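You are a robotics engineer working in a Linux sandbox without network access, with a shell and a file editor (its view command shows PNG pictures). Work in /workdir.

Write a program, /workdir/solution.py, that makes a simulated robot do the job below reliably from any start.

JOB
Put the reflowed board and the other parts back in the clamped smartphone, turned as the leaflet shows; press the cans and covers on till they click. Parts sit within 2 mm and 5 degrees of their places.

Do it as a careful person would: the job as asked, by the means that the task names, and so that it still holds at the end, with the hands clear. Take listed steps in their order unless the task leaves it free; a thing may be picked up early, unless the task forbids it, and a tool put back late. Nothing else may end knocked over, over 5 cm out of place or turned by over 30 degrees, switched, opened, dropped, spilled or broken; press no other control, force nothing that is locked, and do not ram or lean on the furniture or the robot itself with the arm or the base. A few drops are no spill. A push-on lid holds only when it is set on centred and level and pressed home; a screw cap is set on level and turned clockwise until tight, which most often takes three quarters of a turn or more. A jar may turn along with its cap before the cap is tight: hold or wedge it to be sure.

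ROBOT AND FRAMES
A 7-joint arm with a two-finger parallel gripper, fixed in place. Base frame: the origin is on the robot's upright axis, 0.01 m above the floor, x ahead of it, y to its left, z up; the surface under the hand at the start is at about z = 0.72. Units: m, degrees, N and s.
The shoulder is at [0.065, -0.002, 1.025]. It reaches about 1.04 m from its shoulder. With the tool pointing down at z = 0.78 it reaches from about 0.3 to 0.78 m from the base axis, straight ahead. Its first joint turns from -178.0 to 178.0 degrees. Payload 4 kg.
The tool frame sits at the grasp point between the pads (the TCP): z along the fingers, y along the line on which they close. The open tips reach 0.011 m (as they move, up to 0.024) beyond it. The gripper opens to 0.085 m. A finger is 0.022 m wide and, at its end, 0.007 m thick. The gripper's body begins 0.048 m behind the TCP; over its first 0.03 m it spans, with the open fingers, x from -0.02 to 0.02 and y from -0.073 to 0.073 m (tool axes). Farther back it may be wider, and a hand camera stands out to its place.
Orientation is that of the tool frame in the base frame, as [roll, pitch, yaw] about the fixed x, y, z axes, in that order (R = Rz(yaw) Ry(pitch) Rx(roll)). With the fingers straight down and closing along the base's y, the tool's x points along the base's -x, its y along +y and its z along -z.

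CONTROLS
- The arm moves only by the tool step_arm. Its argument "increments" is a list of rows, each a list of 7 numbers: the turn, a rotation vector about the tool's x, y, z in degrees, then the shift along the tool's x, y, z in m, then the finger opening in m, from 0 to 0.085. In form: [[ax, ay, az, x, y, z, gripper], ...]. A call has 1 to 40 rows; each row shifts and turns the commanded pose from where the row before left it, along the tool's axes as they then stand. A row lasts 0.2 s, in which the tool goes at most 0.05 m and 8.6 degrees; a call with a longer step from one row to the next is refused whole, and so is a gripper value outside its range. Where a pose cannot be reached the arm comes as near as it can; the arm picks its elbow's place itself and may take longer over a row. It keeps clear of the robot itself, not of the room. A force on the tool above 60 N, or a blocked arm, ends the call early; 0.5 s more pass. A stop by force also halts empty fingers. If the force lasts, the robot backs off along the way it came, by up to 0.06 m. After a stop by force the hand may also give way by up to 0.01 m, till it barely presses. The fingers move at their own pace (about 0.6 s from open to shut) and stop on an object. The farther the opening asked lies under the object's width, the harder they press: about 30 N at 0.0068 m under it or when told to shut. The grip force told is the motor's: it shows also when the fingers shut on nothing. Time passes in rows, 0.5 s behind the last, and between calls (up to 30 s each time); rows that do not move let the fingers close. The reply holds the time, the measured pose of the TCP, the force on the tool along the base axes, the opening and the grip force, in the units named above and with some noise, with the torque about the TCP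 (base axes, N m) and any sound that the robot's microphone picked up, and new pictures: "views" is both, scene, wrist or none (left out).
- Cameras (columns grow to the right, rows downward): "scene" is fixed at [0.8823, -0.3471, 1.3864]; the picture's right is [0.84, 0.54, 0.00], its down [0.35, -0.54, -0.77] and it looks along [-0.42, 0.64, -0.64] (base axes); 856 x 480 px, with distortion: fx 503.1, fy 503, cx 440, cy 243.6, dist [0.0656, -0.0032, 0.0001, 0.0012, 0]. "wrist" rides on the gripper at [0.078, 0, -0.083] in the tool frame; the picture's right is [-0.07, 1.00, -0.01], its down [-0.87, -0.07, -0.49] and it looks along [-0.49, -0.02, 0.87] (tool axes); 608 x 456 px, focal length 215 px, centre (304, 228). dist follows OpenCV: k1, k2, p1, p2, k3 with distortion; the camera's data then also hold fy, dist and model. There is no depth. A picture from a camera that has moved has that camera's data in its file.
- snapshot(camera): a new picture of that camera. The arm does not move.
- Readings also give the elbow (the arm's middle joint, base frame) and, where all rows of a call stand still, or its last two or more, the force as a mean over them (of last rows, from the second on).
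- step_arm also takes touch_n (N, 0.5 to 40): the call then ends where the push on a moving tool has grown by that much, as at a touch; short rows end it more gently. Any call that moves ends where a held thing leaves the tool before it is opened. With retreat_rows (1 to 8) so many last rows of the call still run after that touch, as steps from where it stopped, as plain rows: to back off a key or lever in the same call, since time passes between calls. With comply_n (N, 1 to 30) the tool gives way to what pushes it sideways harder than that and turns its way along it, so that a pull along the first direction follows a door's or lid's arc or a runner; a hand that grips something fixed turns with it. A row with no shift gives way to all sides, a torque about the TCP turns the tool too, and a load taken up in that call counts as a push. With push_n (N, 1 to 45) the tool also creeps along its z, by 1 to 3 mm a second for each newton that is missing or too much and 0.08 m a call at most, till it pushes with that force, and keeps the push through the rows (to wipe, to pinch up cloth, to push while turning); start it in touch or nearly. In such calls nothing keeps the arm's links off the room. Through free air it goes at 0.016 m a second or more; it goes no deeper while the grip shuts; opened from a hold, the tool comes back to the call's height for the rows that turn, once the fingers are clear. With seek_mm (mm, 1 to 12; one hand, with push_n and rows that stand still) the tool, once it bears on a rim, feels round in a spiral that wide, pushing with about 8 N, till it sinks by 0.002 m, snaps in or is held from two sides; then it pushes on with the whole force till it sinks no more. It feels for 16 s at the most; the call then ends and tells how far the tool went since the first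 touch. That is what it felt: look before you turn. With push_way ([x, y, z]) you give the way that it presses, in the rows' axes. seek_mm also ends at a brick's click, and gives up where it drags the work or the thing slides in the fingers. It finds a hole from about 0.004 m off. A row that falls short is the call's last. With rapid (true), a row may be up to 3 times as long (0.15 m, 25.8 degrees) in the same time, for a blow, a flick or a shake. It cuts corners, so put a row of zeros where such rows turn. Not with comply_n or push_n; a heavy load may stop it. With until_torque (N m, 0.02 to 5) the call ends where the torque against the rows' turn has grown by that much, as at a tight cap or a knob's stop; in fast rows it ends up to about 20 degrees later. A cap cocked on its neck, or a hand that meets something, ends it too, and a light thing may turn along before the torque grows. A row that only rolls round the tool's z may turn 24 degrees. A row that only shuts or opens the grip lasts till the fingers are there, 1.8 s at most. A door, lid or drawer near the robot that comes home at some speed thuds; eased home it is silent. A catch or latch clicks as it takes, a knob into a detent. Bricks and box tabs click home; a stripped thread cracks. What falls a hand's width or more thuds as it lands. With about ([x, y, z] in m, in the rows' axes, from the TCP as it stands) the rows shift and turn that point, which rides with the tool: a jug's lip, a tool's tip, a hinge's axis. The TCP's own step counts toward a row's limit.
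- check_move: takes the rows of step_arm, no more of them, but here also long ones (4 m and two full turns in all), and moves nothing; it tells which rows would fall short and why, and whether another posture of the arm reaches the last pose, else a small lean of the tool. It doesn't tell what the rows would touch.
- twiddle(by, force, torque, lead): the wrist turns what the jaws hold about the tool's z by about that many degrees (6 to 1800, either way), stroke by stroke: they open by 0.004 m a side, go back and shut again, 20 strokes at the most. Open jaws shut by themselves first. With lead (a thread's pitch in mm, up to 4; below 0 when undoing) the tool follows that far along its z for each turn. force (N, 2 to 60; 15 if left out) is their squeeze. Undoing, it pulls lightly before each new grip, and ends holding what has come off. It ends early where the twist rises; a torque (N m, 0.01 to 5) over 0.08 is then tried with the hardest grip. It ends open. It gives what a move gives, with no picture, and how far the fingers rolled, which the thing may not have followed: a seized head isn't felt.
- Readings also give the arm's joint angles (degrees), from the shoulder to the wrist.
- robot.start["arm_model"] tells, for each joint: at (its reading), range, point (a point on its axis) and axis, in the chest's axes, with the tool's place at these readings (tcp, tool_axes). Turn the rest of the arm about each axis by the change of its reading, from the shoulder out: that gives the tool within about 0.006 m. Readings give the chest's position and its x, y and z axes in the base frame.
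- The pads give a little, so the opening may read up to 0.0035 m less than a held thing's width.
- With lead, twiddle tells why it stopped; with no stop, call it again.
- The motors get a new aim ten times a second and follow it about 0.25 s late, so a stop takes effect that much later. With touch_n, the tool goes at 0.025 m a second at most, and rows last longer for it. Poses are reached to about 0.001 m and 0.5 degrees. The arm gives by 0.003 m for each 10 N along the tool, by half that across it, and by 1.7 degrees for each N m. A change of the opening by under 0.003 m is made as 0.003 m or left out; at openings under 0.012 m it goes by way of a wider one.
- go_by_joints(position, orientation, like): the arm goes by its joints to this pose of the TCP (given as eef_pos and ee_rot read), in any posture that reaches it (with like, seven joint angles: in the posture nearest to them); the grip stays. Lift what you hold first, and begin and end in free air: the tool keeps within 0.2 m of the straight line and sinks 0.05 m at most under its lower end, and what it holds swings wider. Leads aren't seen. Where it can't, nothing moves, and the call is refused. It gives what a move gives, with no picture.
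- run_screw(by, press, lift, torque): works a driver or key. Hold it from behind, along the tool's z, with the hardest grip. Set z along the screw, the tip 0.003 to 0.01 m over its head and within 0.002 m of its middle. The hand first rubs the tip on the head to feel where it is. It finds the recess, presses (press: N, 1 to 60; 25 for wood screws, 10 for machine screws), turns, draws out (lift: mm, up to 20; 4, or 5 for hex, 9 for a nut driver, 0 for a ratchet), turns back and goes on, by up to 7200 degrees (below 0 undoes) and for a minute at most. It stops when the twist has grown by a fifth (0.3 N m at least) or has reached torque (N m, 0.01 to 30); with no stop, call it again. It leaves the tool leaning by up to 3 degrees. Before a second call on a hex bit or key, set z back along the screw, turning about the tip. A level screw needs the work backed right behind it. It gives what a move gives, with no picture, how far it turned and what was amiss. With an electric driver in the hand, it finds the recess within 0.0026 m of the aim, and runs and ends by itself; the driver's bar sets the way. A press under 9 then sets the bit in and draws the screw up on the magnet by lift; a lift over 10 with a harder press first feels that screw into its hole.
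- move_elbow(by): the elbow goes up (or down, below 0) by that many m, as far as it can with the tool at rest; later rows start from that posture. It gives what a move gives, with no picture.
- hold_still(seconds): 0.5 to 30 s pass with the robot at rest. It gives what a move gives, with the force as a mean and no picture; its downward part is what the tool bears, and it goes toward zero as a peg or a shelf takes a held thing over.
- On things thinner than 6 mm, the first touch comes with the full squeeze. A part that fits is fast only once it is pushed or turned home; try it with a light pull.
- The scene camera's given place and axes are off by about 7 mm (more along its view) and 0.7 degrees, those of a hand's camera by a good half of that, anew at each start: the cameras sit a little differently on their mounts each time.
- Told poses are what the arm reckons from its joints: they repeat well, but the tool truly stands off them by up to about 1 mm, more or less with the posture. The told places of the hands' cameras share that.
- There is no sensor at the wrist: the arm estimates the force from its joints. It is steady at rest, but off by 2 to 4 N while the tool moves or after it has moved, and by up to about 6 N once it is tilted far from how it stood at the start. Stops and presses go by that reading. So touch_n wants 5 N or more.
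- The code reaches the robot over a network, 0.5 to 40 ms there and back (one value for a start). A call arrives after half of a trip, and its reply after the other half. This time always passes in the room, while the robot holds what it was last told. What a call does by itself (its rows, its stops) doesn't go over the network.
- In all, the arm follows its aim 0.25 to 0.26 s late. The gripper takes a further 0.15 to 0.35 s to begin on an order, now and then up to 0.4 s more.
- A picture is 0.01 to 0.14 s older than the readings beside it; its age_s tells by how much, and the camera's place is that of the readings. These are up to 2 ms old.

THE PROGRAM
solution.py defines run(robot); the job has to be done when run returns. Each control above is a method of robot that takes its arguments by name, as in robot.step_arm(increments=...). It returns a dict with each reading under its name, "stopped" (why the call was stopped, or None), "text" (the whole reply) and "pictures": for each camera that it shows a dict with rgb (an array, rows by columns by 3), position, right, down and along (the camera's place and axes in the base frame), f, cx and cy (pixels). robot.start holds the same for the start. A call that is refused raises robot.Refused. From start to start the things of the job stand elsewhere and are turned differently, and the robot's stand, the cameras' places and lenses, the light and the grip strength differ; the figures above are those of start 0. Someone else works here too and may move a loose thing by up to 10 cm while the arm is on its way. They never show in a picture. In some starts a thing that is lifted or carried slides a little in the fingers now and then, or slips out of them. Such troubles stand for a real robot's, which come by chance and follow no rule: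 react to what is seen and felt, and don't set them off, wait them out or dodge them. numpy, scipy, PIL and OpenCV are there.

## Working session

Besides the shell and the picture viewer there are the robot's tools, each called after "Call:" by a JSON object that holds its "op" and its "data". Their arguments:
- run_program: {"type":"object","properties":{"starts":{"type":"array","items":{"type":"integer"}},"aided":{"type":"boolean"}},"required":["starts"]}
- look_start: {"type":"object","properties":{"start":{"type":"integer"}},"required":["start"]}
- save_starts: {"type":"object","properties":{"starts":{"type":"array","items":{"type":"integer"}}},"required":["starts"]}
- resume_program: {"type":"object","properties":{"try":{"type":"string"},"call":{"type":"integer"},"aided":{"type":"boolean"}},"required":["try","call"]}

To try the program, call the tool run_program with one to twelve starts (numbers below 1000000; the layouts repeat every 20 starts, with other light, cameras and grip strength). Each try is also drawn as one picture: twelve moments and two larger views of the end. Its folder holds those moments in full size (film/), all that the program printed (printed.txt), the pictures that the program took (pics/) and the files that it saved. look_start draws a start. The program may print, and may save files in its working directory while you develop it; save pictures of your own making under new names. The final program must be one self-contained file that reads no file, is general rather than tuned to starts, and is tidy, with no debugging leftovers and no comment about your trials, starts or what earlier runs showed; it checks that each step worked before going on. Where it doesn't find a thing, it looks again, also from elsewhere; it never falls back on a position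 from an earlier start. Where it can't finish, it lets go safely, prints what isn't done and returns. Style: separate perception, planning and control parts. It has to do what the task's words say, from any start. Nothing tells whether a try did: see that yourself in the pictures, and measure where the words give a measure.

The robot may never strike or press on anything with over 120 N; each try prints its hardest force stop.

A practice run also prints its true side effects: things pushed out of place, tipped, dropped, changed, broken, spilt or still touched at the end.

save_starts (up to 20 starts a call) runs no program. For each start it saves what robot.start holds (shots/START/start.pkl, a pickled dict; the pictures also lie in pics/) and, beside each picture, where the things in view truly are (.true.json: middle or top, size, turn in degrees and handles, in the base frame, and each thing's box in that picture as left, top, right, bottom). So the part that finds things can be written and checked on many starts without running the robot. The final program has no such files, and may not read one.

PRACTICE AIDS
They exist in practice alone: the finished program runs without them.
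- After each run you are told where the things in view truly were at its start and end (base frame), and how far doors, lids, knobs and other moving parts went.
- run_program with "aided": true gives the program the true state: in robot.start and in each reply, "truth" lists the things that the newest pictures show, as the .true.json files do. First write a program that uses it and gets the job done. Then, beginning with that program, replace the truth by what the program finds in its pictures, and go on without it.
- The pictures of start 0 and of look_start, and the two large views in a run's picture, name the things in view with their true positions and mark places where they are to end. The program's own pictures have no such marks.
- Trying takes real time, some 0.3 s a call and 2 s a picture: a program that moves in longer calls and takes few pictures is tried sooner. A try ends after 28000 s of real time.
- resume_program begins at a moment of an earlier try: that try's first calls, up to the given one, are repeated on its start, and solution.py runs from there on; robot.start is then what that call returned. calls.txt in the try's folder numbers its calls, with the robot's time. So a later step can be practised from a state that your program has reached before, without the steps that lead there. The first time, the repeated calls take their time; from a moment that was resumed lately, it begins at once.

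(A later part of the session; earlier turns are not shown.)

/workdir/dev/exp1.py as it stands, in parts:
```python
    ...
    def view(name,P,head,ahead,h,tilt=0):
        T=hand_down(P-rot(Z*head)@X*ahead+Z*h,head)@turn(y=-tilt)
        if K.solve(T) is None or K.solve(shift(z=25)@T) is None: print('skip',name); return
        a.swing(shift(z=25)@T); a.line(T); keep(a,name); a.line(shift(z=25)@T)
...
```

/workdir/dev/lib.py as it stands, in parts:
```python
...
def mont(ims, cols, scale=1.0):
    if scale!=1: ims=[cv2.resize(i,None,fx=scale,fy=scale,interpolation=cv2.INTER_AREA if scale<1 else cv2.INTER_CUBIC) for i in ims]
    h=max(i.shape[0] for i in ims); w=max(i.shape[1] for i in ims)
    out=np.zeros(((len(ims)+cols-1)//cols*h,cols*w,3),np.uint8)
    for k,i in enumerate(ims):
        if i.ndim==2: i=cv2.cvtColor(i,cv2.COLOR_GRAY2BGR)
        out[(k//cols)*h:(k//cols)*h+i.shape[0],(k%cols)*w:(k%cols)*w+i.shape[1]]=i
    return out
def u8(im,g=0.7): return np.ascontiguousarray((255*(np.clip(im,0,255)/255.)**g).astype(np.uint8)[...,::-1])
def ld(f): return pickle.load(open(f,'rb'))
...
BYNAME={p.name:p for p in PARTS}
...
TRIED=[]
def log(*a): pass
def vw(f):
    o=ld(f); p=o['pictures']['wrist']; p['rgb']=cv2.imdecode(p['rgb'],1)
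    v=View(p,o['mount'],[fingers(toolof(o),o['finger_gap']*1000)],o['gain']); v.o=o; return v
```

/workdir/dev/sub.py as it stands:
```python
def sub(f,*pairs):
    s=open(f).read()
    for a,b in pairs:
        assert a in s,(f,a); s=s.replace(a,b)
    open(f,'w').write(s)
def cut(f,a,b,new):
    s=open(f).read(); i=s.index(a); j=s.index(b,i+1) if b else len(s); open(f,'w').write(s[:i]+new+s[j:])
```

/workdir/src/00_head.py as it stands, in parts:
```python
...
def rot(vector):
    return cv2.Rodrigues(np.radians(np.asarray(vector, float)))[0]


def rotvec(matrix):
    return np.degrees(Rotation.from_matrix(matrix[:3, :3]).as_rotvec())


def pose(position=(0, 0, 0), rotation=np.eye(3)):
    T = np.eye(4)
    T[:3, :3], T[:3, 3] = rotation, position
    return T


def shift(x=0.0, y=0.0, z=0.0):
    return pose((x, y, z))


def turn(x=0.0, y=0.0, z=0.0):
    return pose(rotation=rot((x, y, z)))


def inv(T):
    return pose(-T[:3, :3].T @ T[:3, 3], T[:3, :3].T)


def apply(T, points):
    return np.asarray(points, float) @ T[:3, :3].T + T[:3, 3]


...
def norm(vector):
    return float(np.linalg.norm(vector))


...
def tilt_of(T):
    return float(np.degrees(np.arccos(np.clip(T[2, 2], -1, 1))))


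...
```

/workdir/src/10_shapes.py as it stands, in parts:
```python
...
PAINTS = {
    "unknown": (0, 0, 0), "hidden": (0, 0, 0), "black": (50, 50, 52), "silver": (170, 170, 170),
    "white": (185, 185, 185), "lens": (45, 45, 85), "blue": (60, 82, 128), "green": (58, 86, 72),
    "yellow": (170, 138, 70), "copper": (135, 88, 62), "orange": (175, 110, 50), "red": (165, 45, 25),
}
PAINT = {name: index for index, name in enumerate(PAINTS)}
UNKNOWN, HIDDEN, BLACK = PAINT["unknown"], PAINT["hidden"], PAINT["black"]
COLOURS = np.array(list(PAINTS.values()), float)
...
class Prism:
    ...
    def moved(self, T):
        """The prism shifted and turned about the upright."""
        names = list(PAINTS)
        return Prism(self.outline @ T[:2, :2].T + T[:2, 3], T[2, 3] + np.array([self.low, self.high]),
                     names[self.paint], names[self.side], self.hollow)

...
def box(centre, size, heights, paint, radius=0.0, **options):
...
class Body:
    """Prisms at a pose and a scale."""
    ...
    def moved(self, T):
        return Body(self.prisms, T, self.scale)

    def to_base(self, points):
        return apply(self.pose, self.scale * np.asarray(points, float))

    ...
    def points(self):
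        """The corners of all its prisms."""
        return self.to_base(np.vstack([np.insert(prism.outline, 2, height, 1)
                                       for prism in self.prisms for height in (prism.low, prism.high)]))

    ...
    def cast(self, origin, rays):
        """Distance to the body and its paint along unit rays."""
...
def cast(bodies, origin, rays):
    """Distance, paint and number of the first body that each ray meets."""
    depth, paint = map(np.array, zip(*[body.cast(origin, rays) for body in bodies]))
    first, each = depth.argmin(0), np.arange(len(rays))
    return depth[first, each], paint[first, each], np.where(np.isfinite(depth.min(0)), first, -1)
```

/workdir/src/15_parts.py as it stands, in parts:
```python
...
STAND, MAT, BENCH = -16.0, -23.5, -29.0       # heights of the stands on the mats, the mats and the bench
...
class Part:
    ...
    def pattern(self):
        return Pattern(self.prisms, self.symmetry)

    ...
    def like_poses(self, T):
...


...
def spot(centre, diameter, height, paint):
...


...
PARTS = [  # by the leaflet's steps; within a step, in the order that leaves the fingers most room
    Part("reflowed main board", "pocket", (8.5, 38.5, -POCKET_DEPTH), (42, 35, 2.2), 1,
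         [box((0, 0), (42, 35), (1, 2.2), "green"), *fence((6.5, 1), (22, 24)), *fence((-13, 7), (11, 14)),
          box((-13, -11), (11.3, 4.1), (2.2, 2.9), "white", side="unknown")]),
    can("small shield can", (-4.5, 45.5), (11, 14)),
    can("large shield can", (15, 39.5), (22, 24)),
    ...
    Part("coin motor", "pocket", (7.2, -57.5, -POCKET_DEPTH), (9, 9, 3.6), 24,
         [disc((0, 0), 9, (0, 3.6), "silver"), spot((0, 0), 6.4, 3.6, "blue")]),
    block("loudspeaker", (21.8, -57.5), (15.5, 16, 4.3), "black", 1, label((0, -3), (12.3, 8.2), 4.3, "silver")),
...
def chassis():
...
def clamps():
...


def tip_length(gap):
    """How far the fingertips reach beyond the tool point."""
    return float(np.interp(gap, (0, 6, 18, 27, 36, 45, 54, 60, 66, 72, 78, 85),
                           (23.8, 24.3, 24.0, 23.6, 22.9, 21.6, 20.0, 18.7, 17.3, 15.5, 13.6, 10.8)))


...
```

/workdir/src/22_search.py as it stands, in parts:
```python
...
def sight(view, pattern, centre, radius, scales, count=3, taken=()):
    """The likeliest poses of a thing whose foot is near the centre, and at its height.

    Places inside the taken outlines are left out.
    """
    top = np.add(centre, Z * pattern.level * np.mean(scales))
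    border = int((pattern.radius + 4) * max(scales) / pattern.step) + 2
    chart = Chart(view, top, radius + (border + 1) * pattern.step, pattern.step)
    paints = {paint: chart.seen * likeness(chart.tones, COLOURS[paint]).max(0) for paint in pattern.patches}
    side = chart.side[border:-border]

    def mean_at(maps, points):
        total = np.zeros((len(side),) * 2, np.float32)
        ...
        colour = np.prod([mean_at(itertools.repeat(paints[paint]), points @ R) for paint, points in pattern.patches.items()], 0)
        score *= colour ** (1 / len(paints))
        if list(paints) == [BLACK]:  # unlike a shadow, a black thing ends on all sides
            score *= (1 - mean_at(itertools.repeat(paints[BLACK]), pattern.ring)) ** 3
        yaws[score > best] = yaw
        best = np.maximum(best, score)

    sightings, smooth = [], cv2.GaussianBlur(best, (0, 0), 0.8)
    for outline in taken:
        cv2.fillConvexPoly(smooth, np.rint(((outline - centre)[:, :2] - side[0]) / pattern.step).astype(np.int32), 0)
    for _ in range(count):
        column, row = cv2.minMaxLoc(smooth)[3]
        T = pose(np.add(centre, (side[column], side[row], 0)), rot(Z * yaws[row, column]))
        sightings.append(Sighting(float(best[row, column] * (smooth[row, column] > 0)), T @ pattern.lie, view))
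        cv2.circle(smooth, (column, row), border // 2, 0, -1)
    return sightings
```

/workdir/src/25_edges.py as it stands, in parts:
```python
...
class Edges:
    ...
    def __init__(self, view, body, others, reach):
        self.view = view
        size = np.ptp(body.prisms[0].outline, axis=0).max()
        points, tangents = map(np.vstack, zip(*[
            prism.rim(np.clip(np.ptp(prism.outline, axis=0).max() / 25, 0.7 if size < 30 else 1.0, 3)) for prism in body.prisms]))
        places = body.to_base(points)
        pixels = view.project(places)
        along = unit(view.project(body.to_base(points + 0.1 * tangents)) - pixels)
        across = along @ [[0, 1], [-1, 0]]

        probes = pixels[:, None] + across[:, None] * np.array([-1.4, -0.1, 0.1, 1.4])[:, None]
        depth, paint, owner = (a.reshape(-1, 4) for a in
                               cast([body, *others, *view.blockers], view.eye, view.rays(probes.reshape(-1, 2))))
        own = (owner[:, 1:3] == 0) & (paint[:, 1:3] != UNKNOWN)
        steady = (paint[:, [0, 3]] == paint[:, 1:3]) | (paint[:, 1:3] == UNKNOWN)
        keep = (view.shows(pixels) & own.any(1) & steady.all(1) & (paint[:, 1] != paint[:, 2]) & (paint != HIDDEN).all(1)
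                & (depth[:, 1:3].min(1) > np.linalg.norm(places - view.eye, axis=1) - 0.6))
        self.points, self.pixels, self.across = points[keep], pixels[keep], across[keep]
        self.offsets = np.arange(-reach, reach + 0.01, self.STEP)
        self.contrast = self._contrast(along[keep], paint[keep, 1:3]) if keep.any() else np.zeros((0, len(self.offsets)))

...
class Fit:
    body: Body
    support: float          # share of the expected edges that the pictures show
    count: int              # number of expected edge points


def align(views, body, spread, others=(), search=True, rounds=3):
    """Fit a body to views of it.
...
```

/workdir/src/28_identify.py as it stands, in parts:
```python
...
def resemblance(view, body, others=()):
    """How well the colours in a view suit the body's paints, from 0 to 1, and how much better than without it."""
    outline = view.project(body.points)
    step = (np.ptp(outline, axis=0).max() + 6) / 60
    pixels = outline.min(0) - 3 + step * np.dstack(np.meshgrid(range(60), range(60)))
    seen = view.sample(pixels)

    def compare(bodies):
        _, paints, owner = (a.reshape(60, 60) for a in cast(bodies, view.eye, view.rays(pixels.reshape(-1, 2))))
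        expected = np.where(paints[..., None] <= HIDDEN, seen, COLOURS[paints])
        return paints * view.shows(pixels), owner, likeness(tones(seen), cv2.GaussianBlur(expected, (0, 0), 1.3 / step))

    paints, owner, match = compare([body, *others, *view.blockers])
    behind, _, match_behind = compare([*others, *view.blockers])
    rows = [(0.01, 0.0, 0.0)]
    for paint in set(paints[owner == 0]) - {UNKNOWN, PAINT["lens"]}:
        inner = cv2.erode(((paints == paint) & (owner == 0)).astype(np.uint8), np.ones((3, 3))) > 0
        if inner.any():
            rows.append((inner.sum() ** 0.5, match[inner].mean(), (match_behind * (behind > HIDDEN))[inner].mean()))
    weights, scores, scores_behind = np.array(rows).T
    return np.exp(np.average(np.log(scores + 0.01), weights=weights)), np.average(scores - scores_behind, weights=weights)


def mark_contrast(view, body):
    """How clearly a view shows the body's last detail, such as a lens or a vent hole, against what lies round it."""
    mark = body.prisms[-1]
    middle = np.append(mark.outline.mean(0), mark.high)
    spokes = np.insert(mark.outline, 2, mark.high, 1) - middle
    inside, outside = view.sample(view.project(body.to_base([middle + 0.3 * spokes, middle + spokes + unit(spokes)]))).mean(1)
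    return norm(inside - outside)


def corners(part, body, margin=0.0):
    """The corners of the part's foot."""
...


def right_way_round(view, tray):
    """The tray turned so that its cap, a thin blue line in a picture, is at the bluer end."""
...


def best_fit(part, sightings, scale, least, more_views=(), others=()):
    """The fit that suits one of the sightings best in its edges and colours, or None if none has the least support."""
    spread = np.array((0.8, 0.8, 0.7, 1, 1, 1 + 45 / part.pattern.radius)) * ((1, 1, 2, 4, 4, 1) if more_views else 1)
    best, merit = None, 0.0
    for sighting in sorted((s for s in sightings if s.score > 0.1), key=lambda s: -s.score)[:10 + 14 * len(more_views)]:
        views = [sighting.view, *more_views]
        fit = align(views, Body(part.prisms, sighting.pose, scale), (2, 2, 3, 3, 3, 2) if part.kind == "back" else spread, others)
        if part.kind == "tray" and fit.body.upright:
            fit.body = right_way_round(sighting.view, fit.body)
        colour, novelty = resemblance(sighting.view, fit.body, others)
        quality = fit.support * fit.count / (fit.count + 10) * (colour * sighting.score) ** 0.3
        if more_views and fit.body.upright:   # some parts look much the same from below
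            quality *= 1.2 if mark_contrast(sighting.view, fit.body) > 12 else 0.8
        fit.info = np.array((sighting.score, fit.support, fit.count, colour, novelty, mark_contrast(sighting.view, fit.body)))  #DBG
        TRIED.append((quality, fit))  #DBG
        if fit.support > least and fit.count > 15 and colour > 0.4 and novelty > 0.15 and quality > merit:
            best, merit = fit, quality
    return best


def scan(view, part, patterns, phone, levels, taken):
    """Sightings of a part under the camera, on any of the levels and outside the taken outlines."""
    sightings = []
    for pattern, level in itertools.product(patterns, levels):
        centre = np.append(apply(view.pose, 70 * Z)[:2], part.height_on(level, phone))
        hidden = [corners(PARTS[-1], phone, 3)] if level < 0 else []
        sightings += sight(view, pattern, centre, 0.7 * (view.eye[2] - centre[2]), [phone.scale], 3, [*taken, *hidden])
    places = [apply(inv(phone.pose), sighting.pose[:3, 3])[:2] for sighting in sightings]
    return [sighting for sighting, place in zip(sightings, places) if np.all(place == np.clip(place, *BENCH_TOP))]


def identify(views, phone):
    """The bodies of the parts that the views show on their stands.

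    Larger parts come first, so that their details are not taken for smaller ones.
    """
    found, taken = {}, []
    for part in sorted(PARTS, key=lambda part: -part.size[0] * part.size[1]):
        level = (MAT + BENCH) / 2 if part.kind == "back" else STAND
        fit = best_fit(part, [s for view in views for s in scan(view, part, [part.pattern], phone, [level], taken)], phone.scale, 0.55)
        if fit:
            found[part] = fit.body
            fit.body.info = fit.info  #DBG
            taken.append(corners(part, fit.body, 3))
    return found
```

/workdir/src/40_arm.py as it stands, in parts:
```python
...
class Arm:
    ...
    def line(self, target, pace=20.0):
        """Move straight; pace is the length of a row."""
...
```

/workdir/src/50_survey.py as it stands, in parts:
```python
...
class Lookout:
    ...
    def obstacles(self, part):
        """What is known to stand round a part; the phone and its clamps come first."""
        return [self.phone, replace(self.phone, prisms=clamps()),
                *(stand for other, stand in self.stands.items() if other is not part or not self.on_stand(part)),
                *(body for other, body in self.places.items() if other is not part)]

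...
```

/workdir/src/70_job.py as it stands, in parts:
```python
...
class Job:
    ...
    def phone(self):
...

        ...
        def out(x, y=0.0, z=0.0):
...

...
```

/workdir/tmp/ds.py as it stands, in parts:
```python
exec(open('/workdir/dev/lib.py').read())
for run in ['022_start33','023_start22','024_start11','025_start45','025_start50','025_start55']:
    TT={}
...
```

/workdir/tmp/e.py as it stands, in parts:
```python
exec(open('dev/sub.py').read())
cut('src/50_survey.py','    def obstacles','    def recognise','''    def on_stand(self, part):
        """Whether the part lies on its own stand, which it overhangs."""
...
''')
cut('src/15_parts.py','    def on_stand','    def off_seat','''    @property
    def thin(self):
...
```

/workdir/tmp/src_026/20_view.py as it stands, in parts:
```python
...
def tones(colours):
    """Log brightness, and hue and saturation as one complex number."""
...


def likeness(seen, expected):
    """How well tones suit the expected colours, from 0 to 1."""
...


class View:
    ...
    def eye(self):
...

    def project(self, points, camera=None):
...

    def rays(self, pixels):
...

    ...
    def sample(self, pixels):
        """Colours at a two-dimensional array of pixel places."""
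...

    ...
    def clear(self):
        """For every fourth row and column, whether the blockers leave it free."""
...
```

```bash
cd /workdir && export OMP_NUM_THREADS=1 && cat > tmp/col.py <<'E'
"""collect fitted bodies for measure pairs in all runs, and the colours per paint"""
exec(open('/workdir/dev/lib.py').read())
import re
DATA=[]
for d in sorted(glob.glob('runs/02[2-9]*')+glob.glob('runs/0[3-9]*')):
    part=None; seen=set()
    for l in open(d+'/log.txt'):
        if '=====' in l: part=[p for p in PARTS if p.name in l][0]
        m=re.match(r'\d+/(\d+) measure',l)
        if m and part and part.name not in seen:
            n=int(m.group(1)); seen.add(part.name)
            try: vs=[vw(f'{d}/{k:03d}.pkl') for k in (n-1,n)]
            except Exception as e: continue
            t=[t for t in vs[0].o['truth'] if t['name']==part.name]
            if not t: continue
            ph=Body(chassis(),*vs[0].o['phone']); t=t[0]
            T=pose(np.append(1000*np.array(t['centre'][:2]),1000*t['foot_top_z'][0]),rot(Z*t['yaw']))
            f=align(vs,Body(part.prisms,T,ph.scale),(1,1,1,.5,.5,1) if part.kind!='back' else (2,2,3,3,3,1))
            if f.support>.5: DATA.append((d,n,part.name,f.body.pose,ph.scale,f.support))
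pickle.dump(DATA,open('tmp/pairs.pkl','wb')); print(len(DATA))
names=list(PAINTS)
for part in PARTS:
    C=collections.defaultdict(list)
    for d,n,name,T,s,_ in DATA:
        if name!=part.name: continue
        v=vw(f'{d}/{n-1:03d}.pkl'); b=Body(part.prisms,T,s); o=v.project(b.points); st=(np.ptp(o,axis=0).max()+6)/80
        px=o.min(0)-3+st*np.dstack(np.meshgrid(range(80),range(80))); seen=v.sample(px)
        p=cast([b],v.eye,v.rays(px.reshape(-1,2)))[1].reshape(80,80)
        for q in set(p.ravel())-{0}:
            dist=cv2.distanceTransform((p==q).astype(np.uint8),cv2.DIST_L2,3); C[names[q]].append(np.median(seen[dist>=.6*dist.max()],axis=0))
    print(part.name, 'support',np.percentile([x[5] for x in DATA if x[2]==part.name],(0,50)))
    for q,c in C.items(): c=np.array(c); print('   ',q,len(c),np.median(c,0).round(),'lum',np.percentile(c.mean(1),(0,100)).round())
E
python tmp/col.py | sed 's/\. / /g; s/\.\]/]/g; s/  */ /g' | tr '\n' ' ' | sed 's/\] \([a-z ]*\) support/]\n\1 support/g'
```

```text
157 reflowed main board support [0.8 0.91]  silver 14 [146 147 146] lum [115 182]  white 14 [165 164 159] lum [150 201]  green 14 [40 44 45] lum [33 52]
small shield can support [0.87 1 ]  black 10 [61 61 56] lum [-6 93]  silver 10 [107 107 103] lum [ 81 176]
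large shield can support [0.71 1 ]  black 10 [79 80 76] lum [ 25 114]  silver 10 [124 124 121] lum [103 164]
wide camera support [0.56 0.86]  yellow 10 [154 125 67] lum [ 78 168]  black 10 [42 38 31] lum [ 24 121]  lens 10 [30 34 58] lum [ 28 147]
macro camera support [0.75 0.9 ]  copper 8 [137 79 56] lum [ 72 106]  black 8 [37 31 29] lum [28 43]  lens 8 [28 33 59] lum [33 61]
main camera support [0.82 0.88]  black 8 [40 40 42] lum [29 50]  silver 8 [151 150 149] lum [113 202]  lens 8 [24 27 56] lum [30 44]
selfie camera support [0.51 0.73]  black 12 [27 30 35] lum [20 85]  lens 12 [27 33 54] lum [30 86]
earpiece support [0.79 1 ]  black 10 [36 36 36] lum [25 45]  silver 10 [152 152 150] lum [108 196]
port board support [0.52 0.66]  silver 7 [158 159 156] lum [123 178]  blue 7 [ 58 70 105] lum [58 87]
audio jack support [0.54 0.93]  black 9 [51 51 52] lum [35 56]  white 9 [180 176 174] lum [141 194]
coin motor support [0.68 1 ]  silver 8 [151 157 162] lum [103 188]  blue 8 [ 40 65 119] lum [ 58 148]
loudspeaker support [0.77 0.89]  black 7 [45 46 46] lum [36 56]  silver 7 [164 163 164] lum [124 184]
phone battery support [0.74 0.91]  orange 10 [174 118 36] lum [103 125]  black 10 [57 57 59] lum [47 70]
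lower cover support [0.7 0.93]  black 9 [52 52 55] lum [45 66]  silver 9 [160 159 158] lum [127 212]
board cover support [0.86 0.95]  black 9 [59 59 62] lum [51 71]  orange 9 [132 76 35] lum [ 66 103]
card tray support [0.67 0.83]  yellow 11 [91 74 28] lum [55 96]  silver 11 [126 126 124] lum [ 94 150]  blue 11 [42 62 90] lum [55 82]
back cover support [0.87 0.95]  black 5 [44 46 47] lum [41 71]  white 5 [147 144 145] lum [ 64 170]  lens 5 [34 33 50] lum [33 64]  blue 5 [ 61 80 127] lum [ 75 104] 
```

```bash
cd /workdir && export OMP_NUM_THREADS=1 && cat > tmp/fx.py <<'E'
exec(open('/workdir/dev/lib.py').read())
ims=[]
for d,n in (('027_start26',2),('027_start26',8),('027_start53',2),('027_start53',8),('024_start11',2),('026_start45',2)):
    v=vw(f'runs/{d}/{n:03d}.pkl'); o=ld(f'runs/{d}/012.pkl'); ph=Body([],*o['phone']); v.pose=v.told@o['mount']
    g=np.dstack(np.meshgrid(np.arange(-90,90,.5),np.arange(115,-115,-.5),-24))
    im=u8(v.sample(v.project(ph.to_base(g))),1)
    for x in range(-80,81,20): cv2.putText(im,str(x),(int((x+90)*2)-8,300),0,.3,(0,0,255)); cv2.line(im,((x+90)*2,280),((x+90)*2,290),(0,0,255))
    for y in range(-100,101,20): cv2.line(im,(0,(115-y)*2),(12,(115-y)*2),(0,0,255))
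    ims.append(im); print(ph.scale,apply(inv(ph.pose),v.eye))
cv2.imwrite('tmp/fx1.png',mont(ims,3))
E
python tmp/fx.py
```

```text
0.9860507620455407 [ -2.02   2.32 192.18]
0.9860507620455407 [ 84.14 -12.85 206.36]
1.0169030834666855 [ -9.2    2.18 197.61]
1.0169030834666855 [ 91.76 -22.54 205.42]
1.05694131960016 [ -5.85   4.94 207.  ]
0.9714105924343759 [ -4.72   7.46 191.55]
```

View /workdir/tmp/fx1.png

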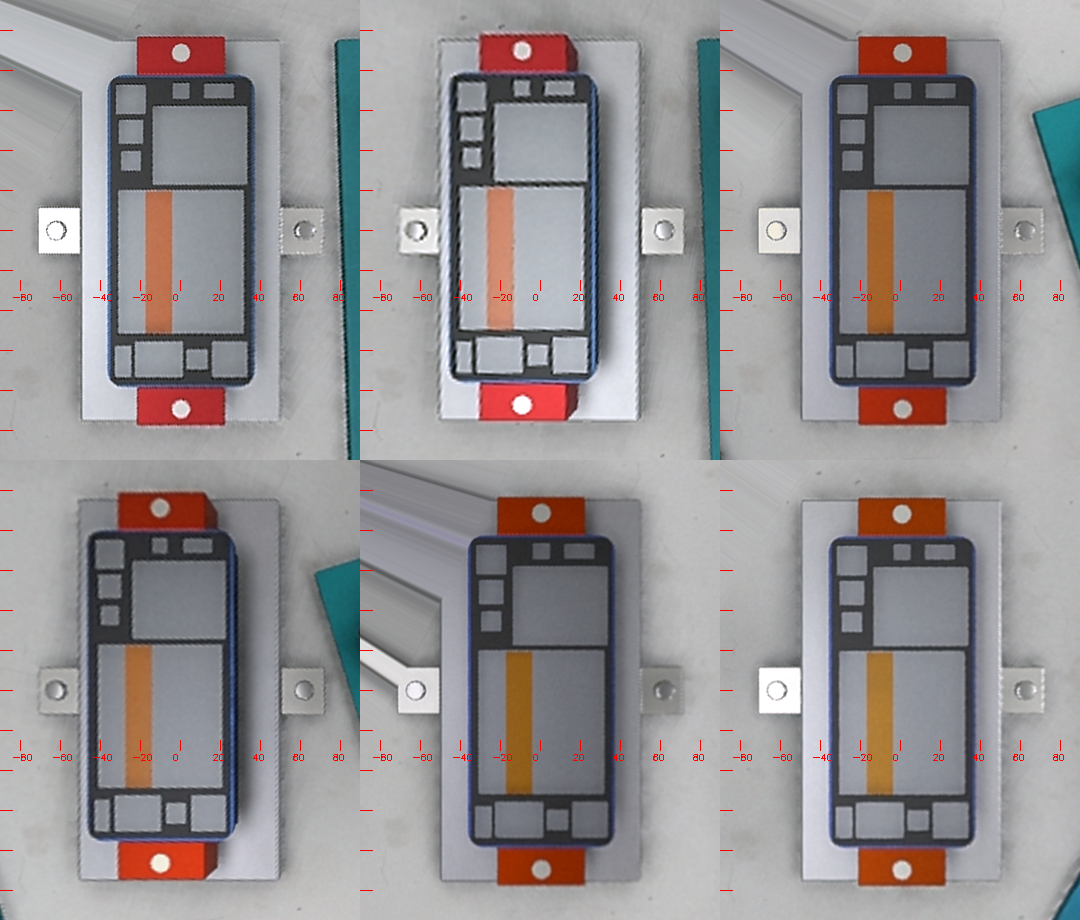

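```bash
cd /workdir && export OMP_NUM_THREADS=1 && python - <<'E'
exec(open('dev/sub.py').read())
sub('10_shapes','''"orange": (175, 110, 50), "red": (165, 45, 25),''','''"orange": (165, 100, 40), "red": (165, 45, 25),
    "navy": (42, 66, 120), "teal": (25, 95, 100),''')
sub('15_parts','''spot((0, 0), 6.4, 3.6, "blue")''','''spot((0, 0), 6.4, 3.6, "navy")''')
sub('15_parts','''def tip_length(gap):''','''def fixture():
    """The clamps on their base plate, and last the two bolted tabs."""
    return [box((0, 0), (100, 190), (BENCH, -21), "unknown"), *clamps(),
            *(box((side * 61, 0), (22, 24), (BENCH, -22), "unknown") for side in (-1, 1))]


def tip_length(gap):''')
E
cat dev/sub.py; git -C /workdir status 2>/dev/null | head -3
```

```text
def sub(f,*pairs):
    s=open(f).read()
    for a,b in pairs:
        assert a in s,(f,a); s=s.replace(a,b)
    open(f,'w').write(s)
def cut(f,a,b,new):
    s=open(f).read(); i=s.index(a); j=s.index(b,i+1) if b else len(s); open(f,'w').write(s[:i]+new+s[j:])Traceback (most recent call last):
  File "<stdin>", line 2, in <module>
  File "<string>", line 2, in sub
FileNotFoundError: [Errno 2] No such file or directory: '10_shapes'
```

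```bash
cd /workdir && export OMP_NUM_THREADS=1 && grep -c navy src/10_shapes.py src/15_parts.py; python - <<'E'
exec(open('dev/sub.py').read())
if 'navy' not in open('src/10_shapes.py').read():
    sub('src/10_shapes.py',('''"orange": (175, 110, 50), "red": (165, 45, 25),''','''"orange": (165, 100, 40), "red": (165, 45, 25),
    "navy": (42, 66, 120), "teal": (25, 95, 100),'''))
    sub('src/15_parts.py',('''spot((0, 0), 6.4, 3.6, "blue")''','''spot((0, 0), 6.4, 3.6, "navy")'''),
    ('''def tip_length(gap):''','''def fixture():
    """The base plate, its two bolted tabs and the clamps."""
    return [box((0, 0), (100, 190), (BENCH, -21), "unknown"),
            *(box((side * 61, 0), (22, 24), (BENCH, -22), "unknown") for side in (-1, 1)), *clamps()]


def tip_length(gap):'''))
E
grep -c navy src/10_shapes.py src/15_parts.py; cat tmp/st1.py
```

```text
src/10_shapes.py:0
src/15_parts.py:0
src/10_shapes.py:1
src/15_parts.py:1
exec(open('/workdir/dev/lib.py').read())
for a in '45:29:small 45:42:port 45:64:selfie 45:77:coin 45:33:large 43:77:selfie 43:99:audio 43:53:port 43:90:coin 43:103:earp 43:74:selfie 45:61:selfie 45:26:small 43:29:small 45:55:card 45:68:macro'.split():
    s,n,name=a.split(':'); v=vw(f'runs/026_start{s}/{int(n):03d}.pkl'); part=[p for p in PARTS if name in p.name][0]
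    ph=Body(chassis(),*v.o['phone']); bg=[ph,Body(clamps(),ph.pose,ph.scale)]
    t=[t for t in v.o['truth'] if name in t['name']]; c=1000*np.array(t[0]['centre']) if t else np.zeros(3)
    taken=[corners(BYNAME[q['name']],Body([],pose(1000*np.array(q['centre']),rot(Z*q['yaw'])),ph.scale),3) for q in v.o['truth'] if q['name'] in BYNAME and name not in q['name']]
    TRIED.clear(); t0=time.time()
    f=best_fit(part,scan(v,part,part.patterns,ph,[BENCH,MAT,STAND,1],taken),ph.scale,.6,[v],bg)
    print(a,'tilt',t and t[0].get('tilt'),f'{time.time()-t0:.0f}s'); seen=set()
    for q,g in sorted(TRIED,key=lambda x:-x[0]):
        key=(round(tilt_of(g.body.pose)/90),norm((g.body.foot-c)[:2])<8)
        if key not in seen and (key[1] or not any(not k[1] for k in seen)): seen.add(key); print('  ','*' if g is f else ' ',key[0]*90,f'{norm((g.body.foot-c)[:2]):.0f} q{q:.2f}',*[f'{x:.2g}' for x in g.info[[0,1,3,4,5]]],end='|')
    print()
```

```bash
cd /workdir && export OMP_NUM_THREADS=1 && python - <<'E'
exec(open('dev/sub.py').read())
sub('src/25_edges.py',('''        probes = pixels[:, None] + across[:, None] * np.array([-1.4, -0.1, 0.1, 1.4])[:, None]
''','''        room = np.clip(view.focal[0] / norm(body.pose[:3, 3] - view.eye), 0.9, 1.4)
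        probes = pixels[:, None] + across[:, None] * np.array([-room, -0.1, 0.1, room])[:, None]
'''))
sub('src/28_identify.py',('''    rows = [(0.01, 0.0, 0.0)]
''','''    mat = COLOURS[PAINT["teal"]] * seen.mean(2, keepdims=True) / COLOURS[PAINT["teal"]].mean()
    rival = np.maximum(match_behind * (behind > HIDDEN), likeness(tones(seen), mat) ** 2)
    rows = [(0.01, 0.0, 0.0)]
'''),('(match_behind * (behind > HIDDEN))[inner].mean()','rival[inner].mean()'),
('weights, scores, scores_behind =','weights, scores, rivals ='),('scores - scores_behind','scores - rivals'),
('''    """How well the colours in a view suit the body's paints, from 0 to 1, and how much better than without it."""''',
'''    """How well the colours in a view suit the body's paints, from 0 to 1, and how much better than the others or a mat."""'''),
('''        hidden = [corners(PARTS[-1], phone, 3)] if level < 0 else []
''','''        hidden = [corners(PARTS[-1], phone, 3)] * (level < 0) + [replace(phone, prisms=[tab]).points[:4] for tab in fixture()[1:3]]
'''),
('''    found, taken = {}, []
''','''    found, taken = {}, [phone.to_base(np.insert(box((0, 0), (170, 220), (0, 0), "unknown").outline, 2, 0, 1))]
'''))
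sub('src/50_survey.py',('replace(self.phone, prisms=clamps())','replace(self.phone, prisms=fixture())'),('the phone and its clamps come first','the phone and its fixture come first'))
E
cat > tmp/fp.py <<'E'
exec(open('/workdir/dev/lib.py').read())
DATA=ld('tmp/pairs.pkl'); k=int(sys.argv[1]); OUT=[]; rng=np.random.default_rng(k)
for d,n,name,T,s,_ in DATA[k::2]:
    vs=[vw(f'{d}/{j:03d}.pkl') for j in (n,n-1)]; ph=Body(chassis(),*vs[0].o['phone']); part=BYNAME[name]
    tr={q['name']:q for v in vs for q in v.o['truth'] if q['name'] in BYNAME}
    fitted=[p for p in PARTS[:PARTS.index(part)] if not d.startswith('runs/026')]
    ph=replace(ph,prisms=ph.prisms+[q.moved(pose(p.seat)) for p in fitted for q in p.prisms])
    bg=[ph,replace(ph,prisms=fixture())]
    tk=lambda skip:[corners(BYNAME[m],Body([],pose(1000*np.array(q['centre']),rot(Z*q['yaw'])),ph.scale),3) for m,q in tr.items() if m!=skip]
    for p,skip in ((part,name),(PARTS[rng.integers(16)],None)):
        TRIED.clear(); t0=time.process_time()
        best_fit(p,scan(vs[1],p,p.patterns,ph,(BENCH,MAT,STAND,1),tk(skip)),ph.scale,.6,vs[:1],bg)
        for q,f in TRIED: OUT.append((d,n,p.name,bool(skip) and norm((f.body.foot-T[:3,3])[:2])<.8*p.pattern.radius+3,q,f.info,round(tilt_of(f.body.pose)/90),apply(inv(ph.pose),f.body.foot),time.process_time()-t0,f.body.pose,bool(skip) and min(norm(rotvec(inv(T)@U))+10*norm((inv(T)@U)[:3,3]) for U in p.like_poses(f.body.pose))))
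pickle.dump(OUT,open(f'tmp/fp{k}.pkl','wb'))
E
(timeout 570 python tmp/fp.py 0 & timeout 570 python tmp/fp.py 1; wait); ls -la tmp/fp?.pkl
```

```text
-rw-r--r-- 1 agent agent 1013979 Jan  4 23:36 tmp/fp0.pkl
-rw-r--r-- 1 agent agent 1075001 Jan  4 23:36 tmp/fp1.pkl
```

```bash
cd /workdir && export OMP_NUM_THREADS=1 && cat > tmp/fp2.py <<'E'
exec(open('/workdir/dev/lib.py').read())
O=ld('tmp/fp0.pkl')+ld('tmp/fp1.pkl'); f=lambda a:' '.join(f'{x:.2f}'.lstrip('0') if x<5 else f'{x:.0f}' for x in a)
print('time',np.percentile([o[8] for o in O],(50,100)))
for p in PARTS:
    G=collections.defaultdict(list)
    for o in O:
        if o[2]==p.name and o[3]: G[o[:2]].append(o)
    best=[max(g,key=lambda o:o[4]) for g in G.values()]
    wrong=[(o[0][5:],o[1],o[6],round(o[10])) for o in best if o[10]>35]
    A=np.array([[o[4],*o[5]] for o in best])
    B=sorted([o for o in O if o[2]==p.name and not o[3] and o[5][1]>.5 and o[5][3]>.35 and o[5][4]>.15],key=lambda o:-o[4])[:2]
    print(f'{p.name[:9]:9} n{len(best)} min',f(A.min(0)),wrong or '',' FALSE',*[f([o[4],*o[5]])+f' L{o[6]} {o[0][5:8]}_{o[0][-2:]}:{o[1]} {o[7].round().astype(int)}|' for o in B])
E
python tmp/fp2.py
```

```text
time [2.16 3.39]
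reflowed  n14 min .75 .55 .81 779 .63 .59 174   FALSE .29 .28 .52 52 .53 .51 17 L0 025_41:566 [ 46   2 -26]| .19 .22 .58 43 .50 .48 3.13 L0 023_20:112 [ 39 -32 -30]|
small shi n10 min .52 .32 .95 160 .44 .42 30 [('023_start22', 25, 2, 193)]  FALSE .52 .63 .66 160 .88 .87 2.57 L2 025_46:47 [-154  -11  -34]| .50 .67 .63 116 .89 .87 4.44 L2 027_53:105 [80  3 -1]|
large shi n10 min .85 .57 .99 192 .66 .64 48   FALSE .42 .49 .60 96 .82 .80 .67 L2 023_20:92 [-64 -83   1]| .40 .44 .60 96 .81 .79 1.28 L2 023_20:92 [-42 -84 -22]|
wide came n9 min .60 .38 .79 92 .59 .60 22 [('025_start43', 72, 2, 199)]  FALSE .43 .33 .86 57 .53 .51 72 L2 023_22:25 [-237  -19    0]| .40 .63 .55 93 .77 .76 4.51 L2 025_43:72 [-216   40  -30]|
macro cam n8 min .55 .33 .75 166 .67 .68 31   FALSE .51 .45 .62 170 .76 .74 30 L0 026_43:76 [-238    8  -28]| .49 .42 .88 32 .84 .83 51 L1 025_45:190 [-293 -227  -29]|
main came n8 min .77 .58 .82 269 .73 .69 22   FALSE .56 .46 .91 54 .78 .76 37 L1 025_43:201 [-113   15  -33]| .54 .61 .80 51 .81 .79 7 L1 025_43:201 [-109   18  -33]|
selfie ca n10 min .36 .27 .62 86 .32 -0.12 .70 [('023_start20', 62, 2, 215), ('025_start46', 59, 2, 214), ('025_start50', 59, 2, 211), ('025_start55', 206, 2, 214), ('027_start26', 59, 2, 252), ('027_start53', 63, 2, 214), ('026_start45', 63, 0, 80)]  FALSE .68 .55 .87 60 .75 .49 99 L0 025_46:41 [-264  -47  -28]| .56 .46 .89 38 .98 .93 3.13 L2 023_22:65 [-199  -81  -29]|
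earpiece  n10 min .76 .56 .79 176 .59 .60 151   FALSE .69 .78 .93 44 .95 .94 3.93 L1 027_53:71 [-235 -115    2]| .68 .53 .78 89 .96 .94 129 L0 023_20:25 [-322  -80  -24]|
port boar n7 min .49 .51 .51 338 .69 .60 89   FALSE .44 .35 .56 177 .87 .80 158 L0 023_22:71 [-143 -152  -31]| .40 .23 .79 109 .58 .54 1.00 L2 025_46:71 [-62 -12   1]|
audio jac n9 min .58 .64 .70 112 .84 .74 71 [('025_start45', 219, 1, 145)]  FALSE .69 .78 .72 134 .80 .70 245 L0 027_26:53 [-219  -32  -27]| .48 .50 .71 89 .43 .22 40 L0 026_43:98 [-314  -43  -31]|
coin moto n8 min .72 .57 .84 80 .78 .73 58 [('025_start55', 284, 2, 217)]  FALSE .55 .74 .75 80 .69 .66 89 L2 026_43:89 [-77   3 -17]| .52 .65 .69 72 .93 .84 31 L1 025_50:110 [-342  -35  -16]|
loudspeak n7 min .86 .70 .82 256 .81 .76 155   FALSE .66 .63 .71 287 .75 .65 159 L0 026_43:89 [-133  -62  -33]| .45 .48 .59 261 .51 .31 159 L0 026_43:89 [-149  -40   -1]|
phone bat n10 min .76 .50 .75 305 .62 .67 144   FALSE
lower cov n9 min .89 .66 .85 240 .90 .87 130   FALSE .47 .27 .63 261 .88 .85 110 L0 025_43:122 [-288   10  -32]| .46 .30 .63 84 .91 .88 26 L0 025_45:209 [-44 -78 -25]|
board cov n9 min .84 .55 .84 334 .83 .82 65   FALSE
card tray n11 min .59 .37 .68 224 .56 .55 63 [('025_start45', 275, 2, 230)]  FALSE .52 .45 .77 90 .87 .87 2.05 L2 027_26:170 [ 58 -93   0]| .52 .72 .54 181 .83 .75 101 L0 025_50:118 [166 -80   1]|
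back cove n5 min .05 .16 .12 544 .65 .59 3.26 [('027_start53', 131, 0, 454)]  FALSE
```

```bash
cd /workdir && export OMP_NUM_THREADS=1 && cat > tmp/fp3.py <<'E'
exec(open('/workdir/dev/lib.py').read())
O=ld('tmp/fp0.pkl')+ld('tmp/fp1.pkl'); ims=[]
def crop(o,tag):
    v=vw(f'{o[0]}/{o[1]-1:03d}.pkl'); p=BYNAME[o[2]]; b=Body(p.prisms,o[9],v.o['phone'][1]); P=v.project(b.points); c=P.mean(0); s=140; k=s/(np.ptp(P,axis=0).max()+22)
    im=cv2.warpAffine(u8(v.image,.8),np.array([[k,0,s/2-k*c[0]],[0,k,s/2-k*c[1]]]),(s,s),flags=cv2.INTER_CUBIC)
    if tag=='F': cv2.polylines(im,[cv2.convexHull(((P-c)*k+s/2).astype(np.int32))],True,(0,0,255))
    cv2.putText(im,f'{tag} {o[2][:6]} L{o[6]} {o[4]:.2f}',(2,10),0,.38,(0,255,255)); ims.append(im)
for p in PARTS:
    G=collections.defaultdict(list)
    for o in O:
        if o[2]==p.name and o[3]: G[o[:2]].append(o)
    for g in G.values():
        o=max(g,key=lambda o:o[4])
        if o[10]>35:
            crop(o,'W'); r=max([x for x in g if x[10]<35],key=lambda o:o[4],default=None); print(p.name[:6],round(o[4],2),o[5],r and (round(float(r[4]),2),r[5]))
for o in sorted([o for o in O if not o[3] and o[5][1]>.6 and o[5][3]>.4 and o[5][4]>.15],key=lambda o:-o[4])[:20]: crop(o,'F')
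cv2.imwrite('tmp/'+sys.argv[1]+'.png',mont(ims,8))
E
python tmp/fp3.py fpa | sed 's/array//; s/  */ /g'
```

```text
small 0.52 [ 0.32 1. 160. 0.44 0.42 30.43] None
wide c 0.6 [ 0.7 0.79 92. 0.79 0.78 26.31] None
selfie 0.36 [ 0.27 0.82 96. 0.32 -0.12 10.08] None
selfie 0.55 [ 0.47 0.87 86. 0.66 0.41 5.99] (0.54, ([ 0.4 , 0.72, 111. , 0.71, 0.43, 16.68]))
selfie 0.57 [ 0.47 0.91 96. 0.61 0.39 11.58] (0.56, ([ 0.38, 0.76, 120. , 0.66, 0.4 , 16.68]))
selfie 0.54 [ 0.5 0.84 96. 0.62 0.41 0.7 ] (0.31, ([ 0.28, 0.69, 120. , 0.64, 0.39, 0.36]))
selfie 0.53 [ 0.45 0.83 96. 0.68 0.54 19.81] (0.47, ([ 0.4 , 0.64, 120. , 0.65, 0.4 , 19.16]))
selfie 0.45 [ 0.31 0.91 96. 0.42 0.08 13.67] (0.44, ([ 0.26, 0.78, 104. , 0.43, 0.04, 17.5 ]))
selfie 0.47 [ 0.3 0.73 120. 0.54 0.22 24.68] (0.45, ([ 0.27, 0.76, 120. , 0.48, 0.09, 24.8 ]))
audio 0.58 [ 0.74 0.7 197. 0.84 0.74 71.09] (0.41, ([ 0.48, 0.53, 197. , 0.59, 0.33, 209.48]))
coin m 0.72 [ 0.82 0.88 80. 0.96 0.93 58.27] None
card t 0.6 [ 0.63 0.82 224. 0.66 0.64 62.9 ] (0.6, ([ 0.55, 0.67, 296. , 0.75, 0.75, 200.83]))
back c 0.05 [ 0.16 0.12 628. 0.65 0.59 3.26] None
```

View /workdir/tmp/fpa.png

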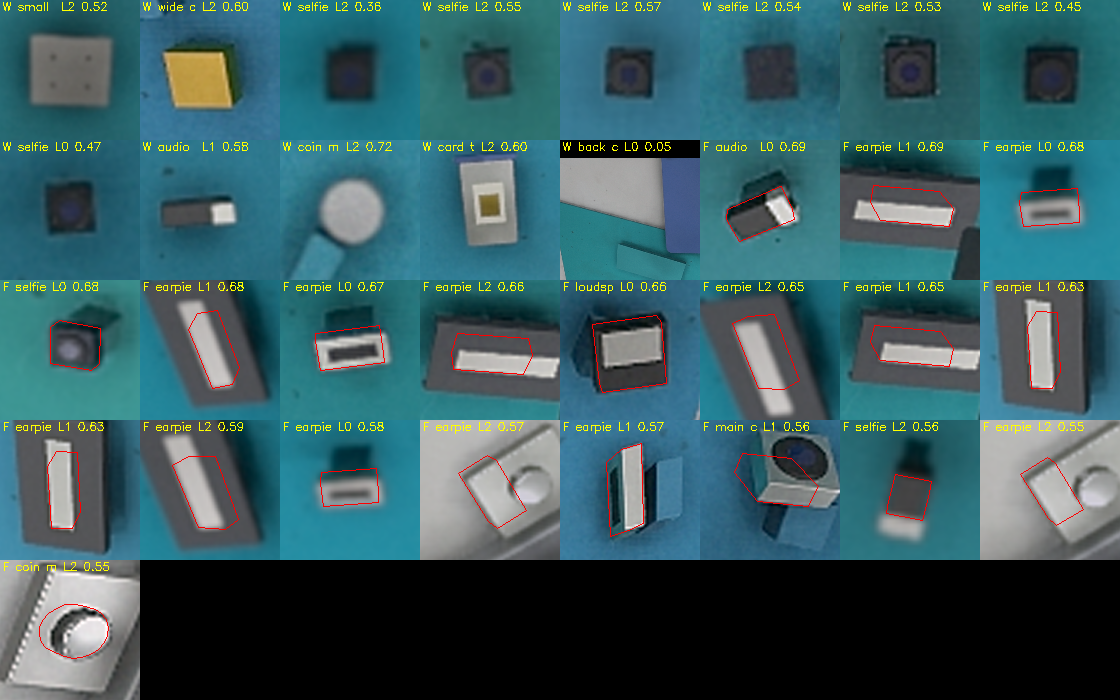

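```bash
cd /workdir && export OMP_NUM_THREADS=1 && python - <<'E'
exec(open('dev/sub.py').read())
sub('src/22_search.py',('''    Places inside the taken outlines are left out.
''','''    Places that lie in line with one of the taken bodies are left out.
'''),('''    for outline in taken:
        cv2.fillConvexPoly(smooth, np.rint(((outline - centre)[:, :2] - side[0]) / pattern.step).astype(np.int32), 0)
''','''    for body in taken:
        rays = body.points - view.eye
        points = (view.eye + rays * (top[2] - view.eye[2]) / rays[:, 2:] - centre)[:, :2]
        hull = cv2.convexHull(np.rint((points - side[0]) / pattern.step).astype(np.int32))
        cv2.fillConvexPoly(smooth, hull, 0)
        cv2.polylines(smooth, [hull], True, 0, int(4 / pattern.step))
'''))
cut('src/28_identify.py','def best_fit','def scan','''def best_fit(part, sightings, scale, more_views=(), others=()):
    """The fit that suits one of the sightings best in its edges and colours, or None if none is plausible."""
    spread = np.array((0.8, 0.8, 0.7, 1, 1, 1 + 45 / part.pattern.radius)) * ((1, 1, 2, 4, 4, 1) if more_views else 1)
    fits = []
    for sighting in sorted((s for s in sightings if s.score > 0.1), key=lambda s: -s.score)[:10 + 14 * len(more_views)]:
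        view, body = sighting.view, Body(part.prisms, sighting.pose, scale)
        fit = align([view, *more_views], body, (2, 2, 3, 3, 3, 2) if part.kind == "back" else spread, others)
        flipped = body.moved(fit.body.pose @ shift(z=scale * part.size[2]) @ turn(x=180))
        if flipped.upright and shows_mark(view, flipped):   # some parts look much the same from below
            fit = align([view, *more_views], flipped, spread / 2, others)
        if part.kind == "tray" and fit.body.upright:
            fit.body = right_way_round(view, fit.body)
        colour, novelty = resemblance(view, fit.body, others)
        fit.quality = fit.support * fit.count / (fit.count + 10) * (colour * sighting.score) ** 0.3
        if more_views and fit.body.upright:
            fit.quality *= 1.2 if shows_mark(view, fit.body) else 0.7
        fit.info = np.array((sighting.score, fit.support, fit.count, colour, novelty, fit.quality))  #DBG
        TRIED.append((fit.quality, fit))  #DBG
        if fit.support > 0.45 and colour > 0.25 and novelty > 0.15 and fit.quality > 0.3:
            fits.append(fit)
    return max(fits, key=lambda fit: fit.quality, default=None)


''')
sub('src/28_identify.py',('def mark_contrast(view, body):','def shows_mark(view, body):'),
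('"""How clearly a view shows','"""Whether a view shows'),('return norm(inside - outside)','return norm(inside - outside) > 10'),
('''        hidden = [corners(PARTS[-1], phone, 3)] * (level < 0) + [replace(phone, prisms=[tab]).points[:4] for tab in fixture()[1:3]]
''','''        hidden = [replace(phone, prisms=[prism]) for prism in fixture()[1:] + phone.prisms[:level < 0]]
'''),('outside the taken outlines','clear of the taken bodies'),
('[phone.to_base(np.insert(box((0, 0), (170, 220), (0, 0), "unknown").outline, 2, 0, 1))]','[replace(phone, prisms=fixture())]'),
(', phone.scale, 0.55)',', phone.scale)'),('taken.append(corners(part, fit.body, 3))','taken.append(fit.body)'),
('likeness(tones(seen), mat) ** 2)','likeness(tones(seen), mat) ** 2 * (paints != BLACK))'))
sub('src/25_edges.py',('''    count: int              # number of expected edge points
''','''    count: int              # number of expected edge points
    quality: float = 0.0    # how likely it is the thing that was looked for
'''))
s=open('tmp/fp.py').read()
s=s.replace("corners(BYNAME[m],Body([],pose(1000*np.array(q['centre']),rot(Z*q['yaw'])),ph.scale),3)","Body(BYNAME[m].prisms,pose(1000*np.append(q['centre'][:2],q['foot_top_z'][0]),rot(Z*q['yaw'])),ph.scale)").replace("ph.scale,.6,","ph.scale,")
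open('tmp/fp.py','w').write(s)
E
(timeout 570 python tmp/fp.py 0 & timeout 570 python tmp/fp.py 1; wait); python tmp/fp2.py | cut -c1-230; python tmp/fp3.py fpb >/dev/null
```

```text
time [2.19 3.92]
reflowed  n14 min .75 .55 .81 779 .63 .59 .75   FALSE
small shi n10 min .64 .32 .95 162 .45 .43 .64   FALSE .46 .39 .58 81 .93 .91 .46 L0 023_20:98 [147 152 -18]| .46 .40 .57 80 .93 .92 .46 L0 023_20:98 [139 153 -18]|
large shi n10 min .85 .57 .99 192 .66 .64 .85   FALSE .42 .49 .60 96 .82 .80 .42 L2 023_20:92 [-64 -83   1]| .40 .44 .60 96 .81 .79 .40 L2 023_20:92 [-42 -84 -22]|
wide came n9 min .60 .38 .79 92 .59 .62 .60 [('025_start43', 72, 2, 199)]  FALSE .40 .63 .55 93 .77 .76 .40 L2 025_43:72 [-216   40  -30]| .34 .45 .54 57 .80 .79 .34 L1 025_43:72 [-213   39  -30]|
macro cam n8 min .55 .33 .75 166 .67 .68 .55   FALSE .49 .42 .88 32 .84 .83 .49 L1 025_45:190 [-293 -227  -29]| .43 .41 .78 32 .84 .83 .43 L1 025_45:190 [-293 -222  -24]|
main came n8 min .77 .58 .82 269 .73 .72 .77   FALSE .55 .51 .87 47 .81 .79 .55 L1 025_43:201 [-112   18  -28]| .54 .62 .71 138 .84 .89 .54 L1 027_26:156 [ 76   5 -33]|
selfie ca n10 min .41 .27 .62 96 .35 .34 .41 [('025_start55', 206, 2, 214), ('027_start26', 59, 0, 82), ('026_start45', 63, 0, 80)]  FALSE .38 .14 .76 37 .88 .87 .38 L0 025_46:240 [ 46 -90 -26]| .31 .18 .68 63 .66 .65 .31 L1 025_5
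earpiece  n10 min .76 .56 .79 176 .59 .62 .76   FALSE .48 .52 .65 89 .99 .97 .48 L1 027_53:127 [ 176 -194  -31]| .47 .44 .69 74 1.00 .98 .47 L1 025_55:284 [-145 -101  -30]|
port boar n7 min .49 .51 .51 338 .69 .60 .49   FALSE .40 .20 .84 37 .53 .50 .40 L0 027_26:162 [ 40 -17 -29]| .34 .25 .69 107 .53 .51 .34 L2 025_45:209 [-59 -21 -26]|
audio jac n9 min .58 .64 .70 112 .84 .80 .58 [('025_start45', 219, 1, 145)]  FALSE .39 .33 .53 98 .85 .84 .39 L0 025_55:19 [-59  13 -24]| .37 .30 .57 75 .66 .66 .37 L0 025_55:19 [-64 -14 -15]|
coin moto n8 min .51 .57 .65 136 .37 .49 .51   FALSE .52 .65 .69 72 .93 .84 .52 L1 025_50:110 [-342  -35  -16]| .51 .63 .77 44 .78 .76 .51 L1 025_43:190 [-126   10   -2]|
loudspeak n7 min .86 .70 .82 256 .81 .80 .86   FALSE .41 .22 .78 36 .68 .67 .41 L0 027_26:75 [-45 -87 -28]| .39 .24 .61 92 .75 .75 .39 L0 027_26:75 [-51 -85 -22]|
phone bat n10 min .76 .50 .75 305 .62 .69 .76   FALSE
lower cov n9 min .89 .66 .85 240 .90 .89 .89   FALSE .46 .30 .63 84 .91 .90 .46 L0 025_45:209 [-44 -78 -25]| .44 .39 .58 216 .63 .64 .44 L0 025_41:492 [ 57 -26   3]|
board cov n9 min .84 .55 .84 334 .83 .83 .84   FALSE
card tray n11 min .59 .37 .66 296 .56 .55 .59   FALSE .52 .45 .77 90 .87 .87 .52 L2 027_26:170 [ 58 -93   0]| .50 .44 .75 116 .77 .81 .50 L2 027_26:170 [ 47 -88 -14]|
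back cove n5 min .04 .10 .08 544 .61 .55 .04 [('027_start53', 131, 0, 491)]  FALSE
```

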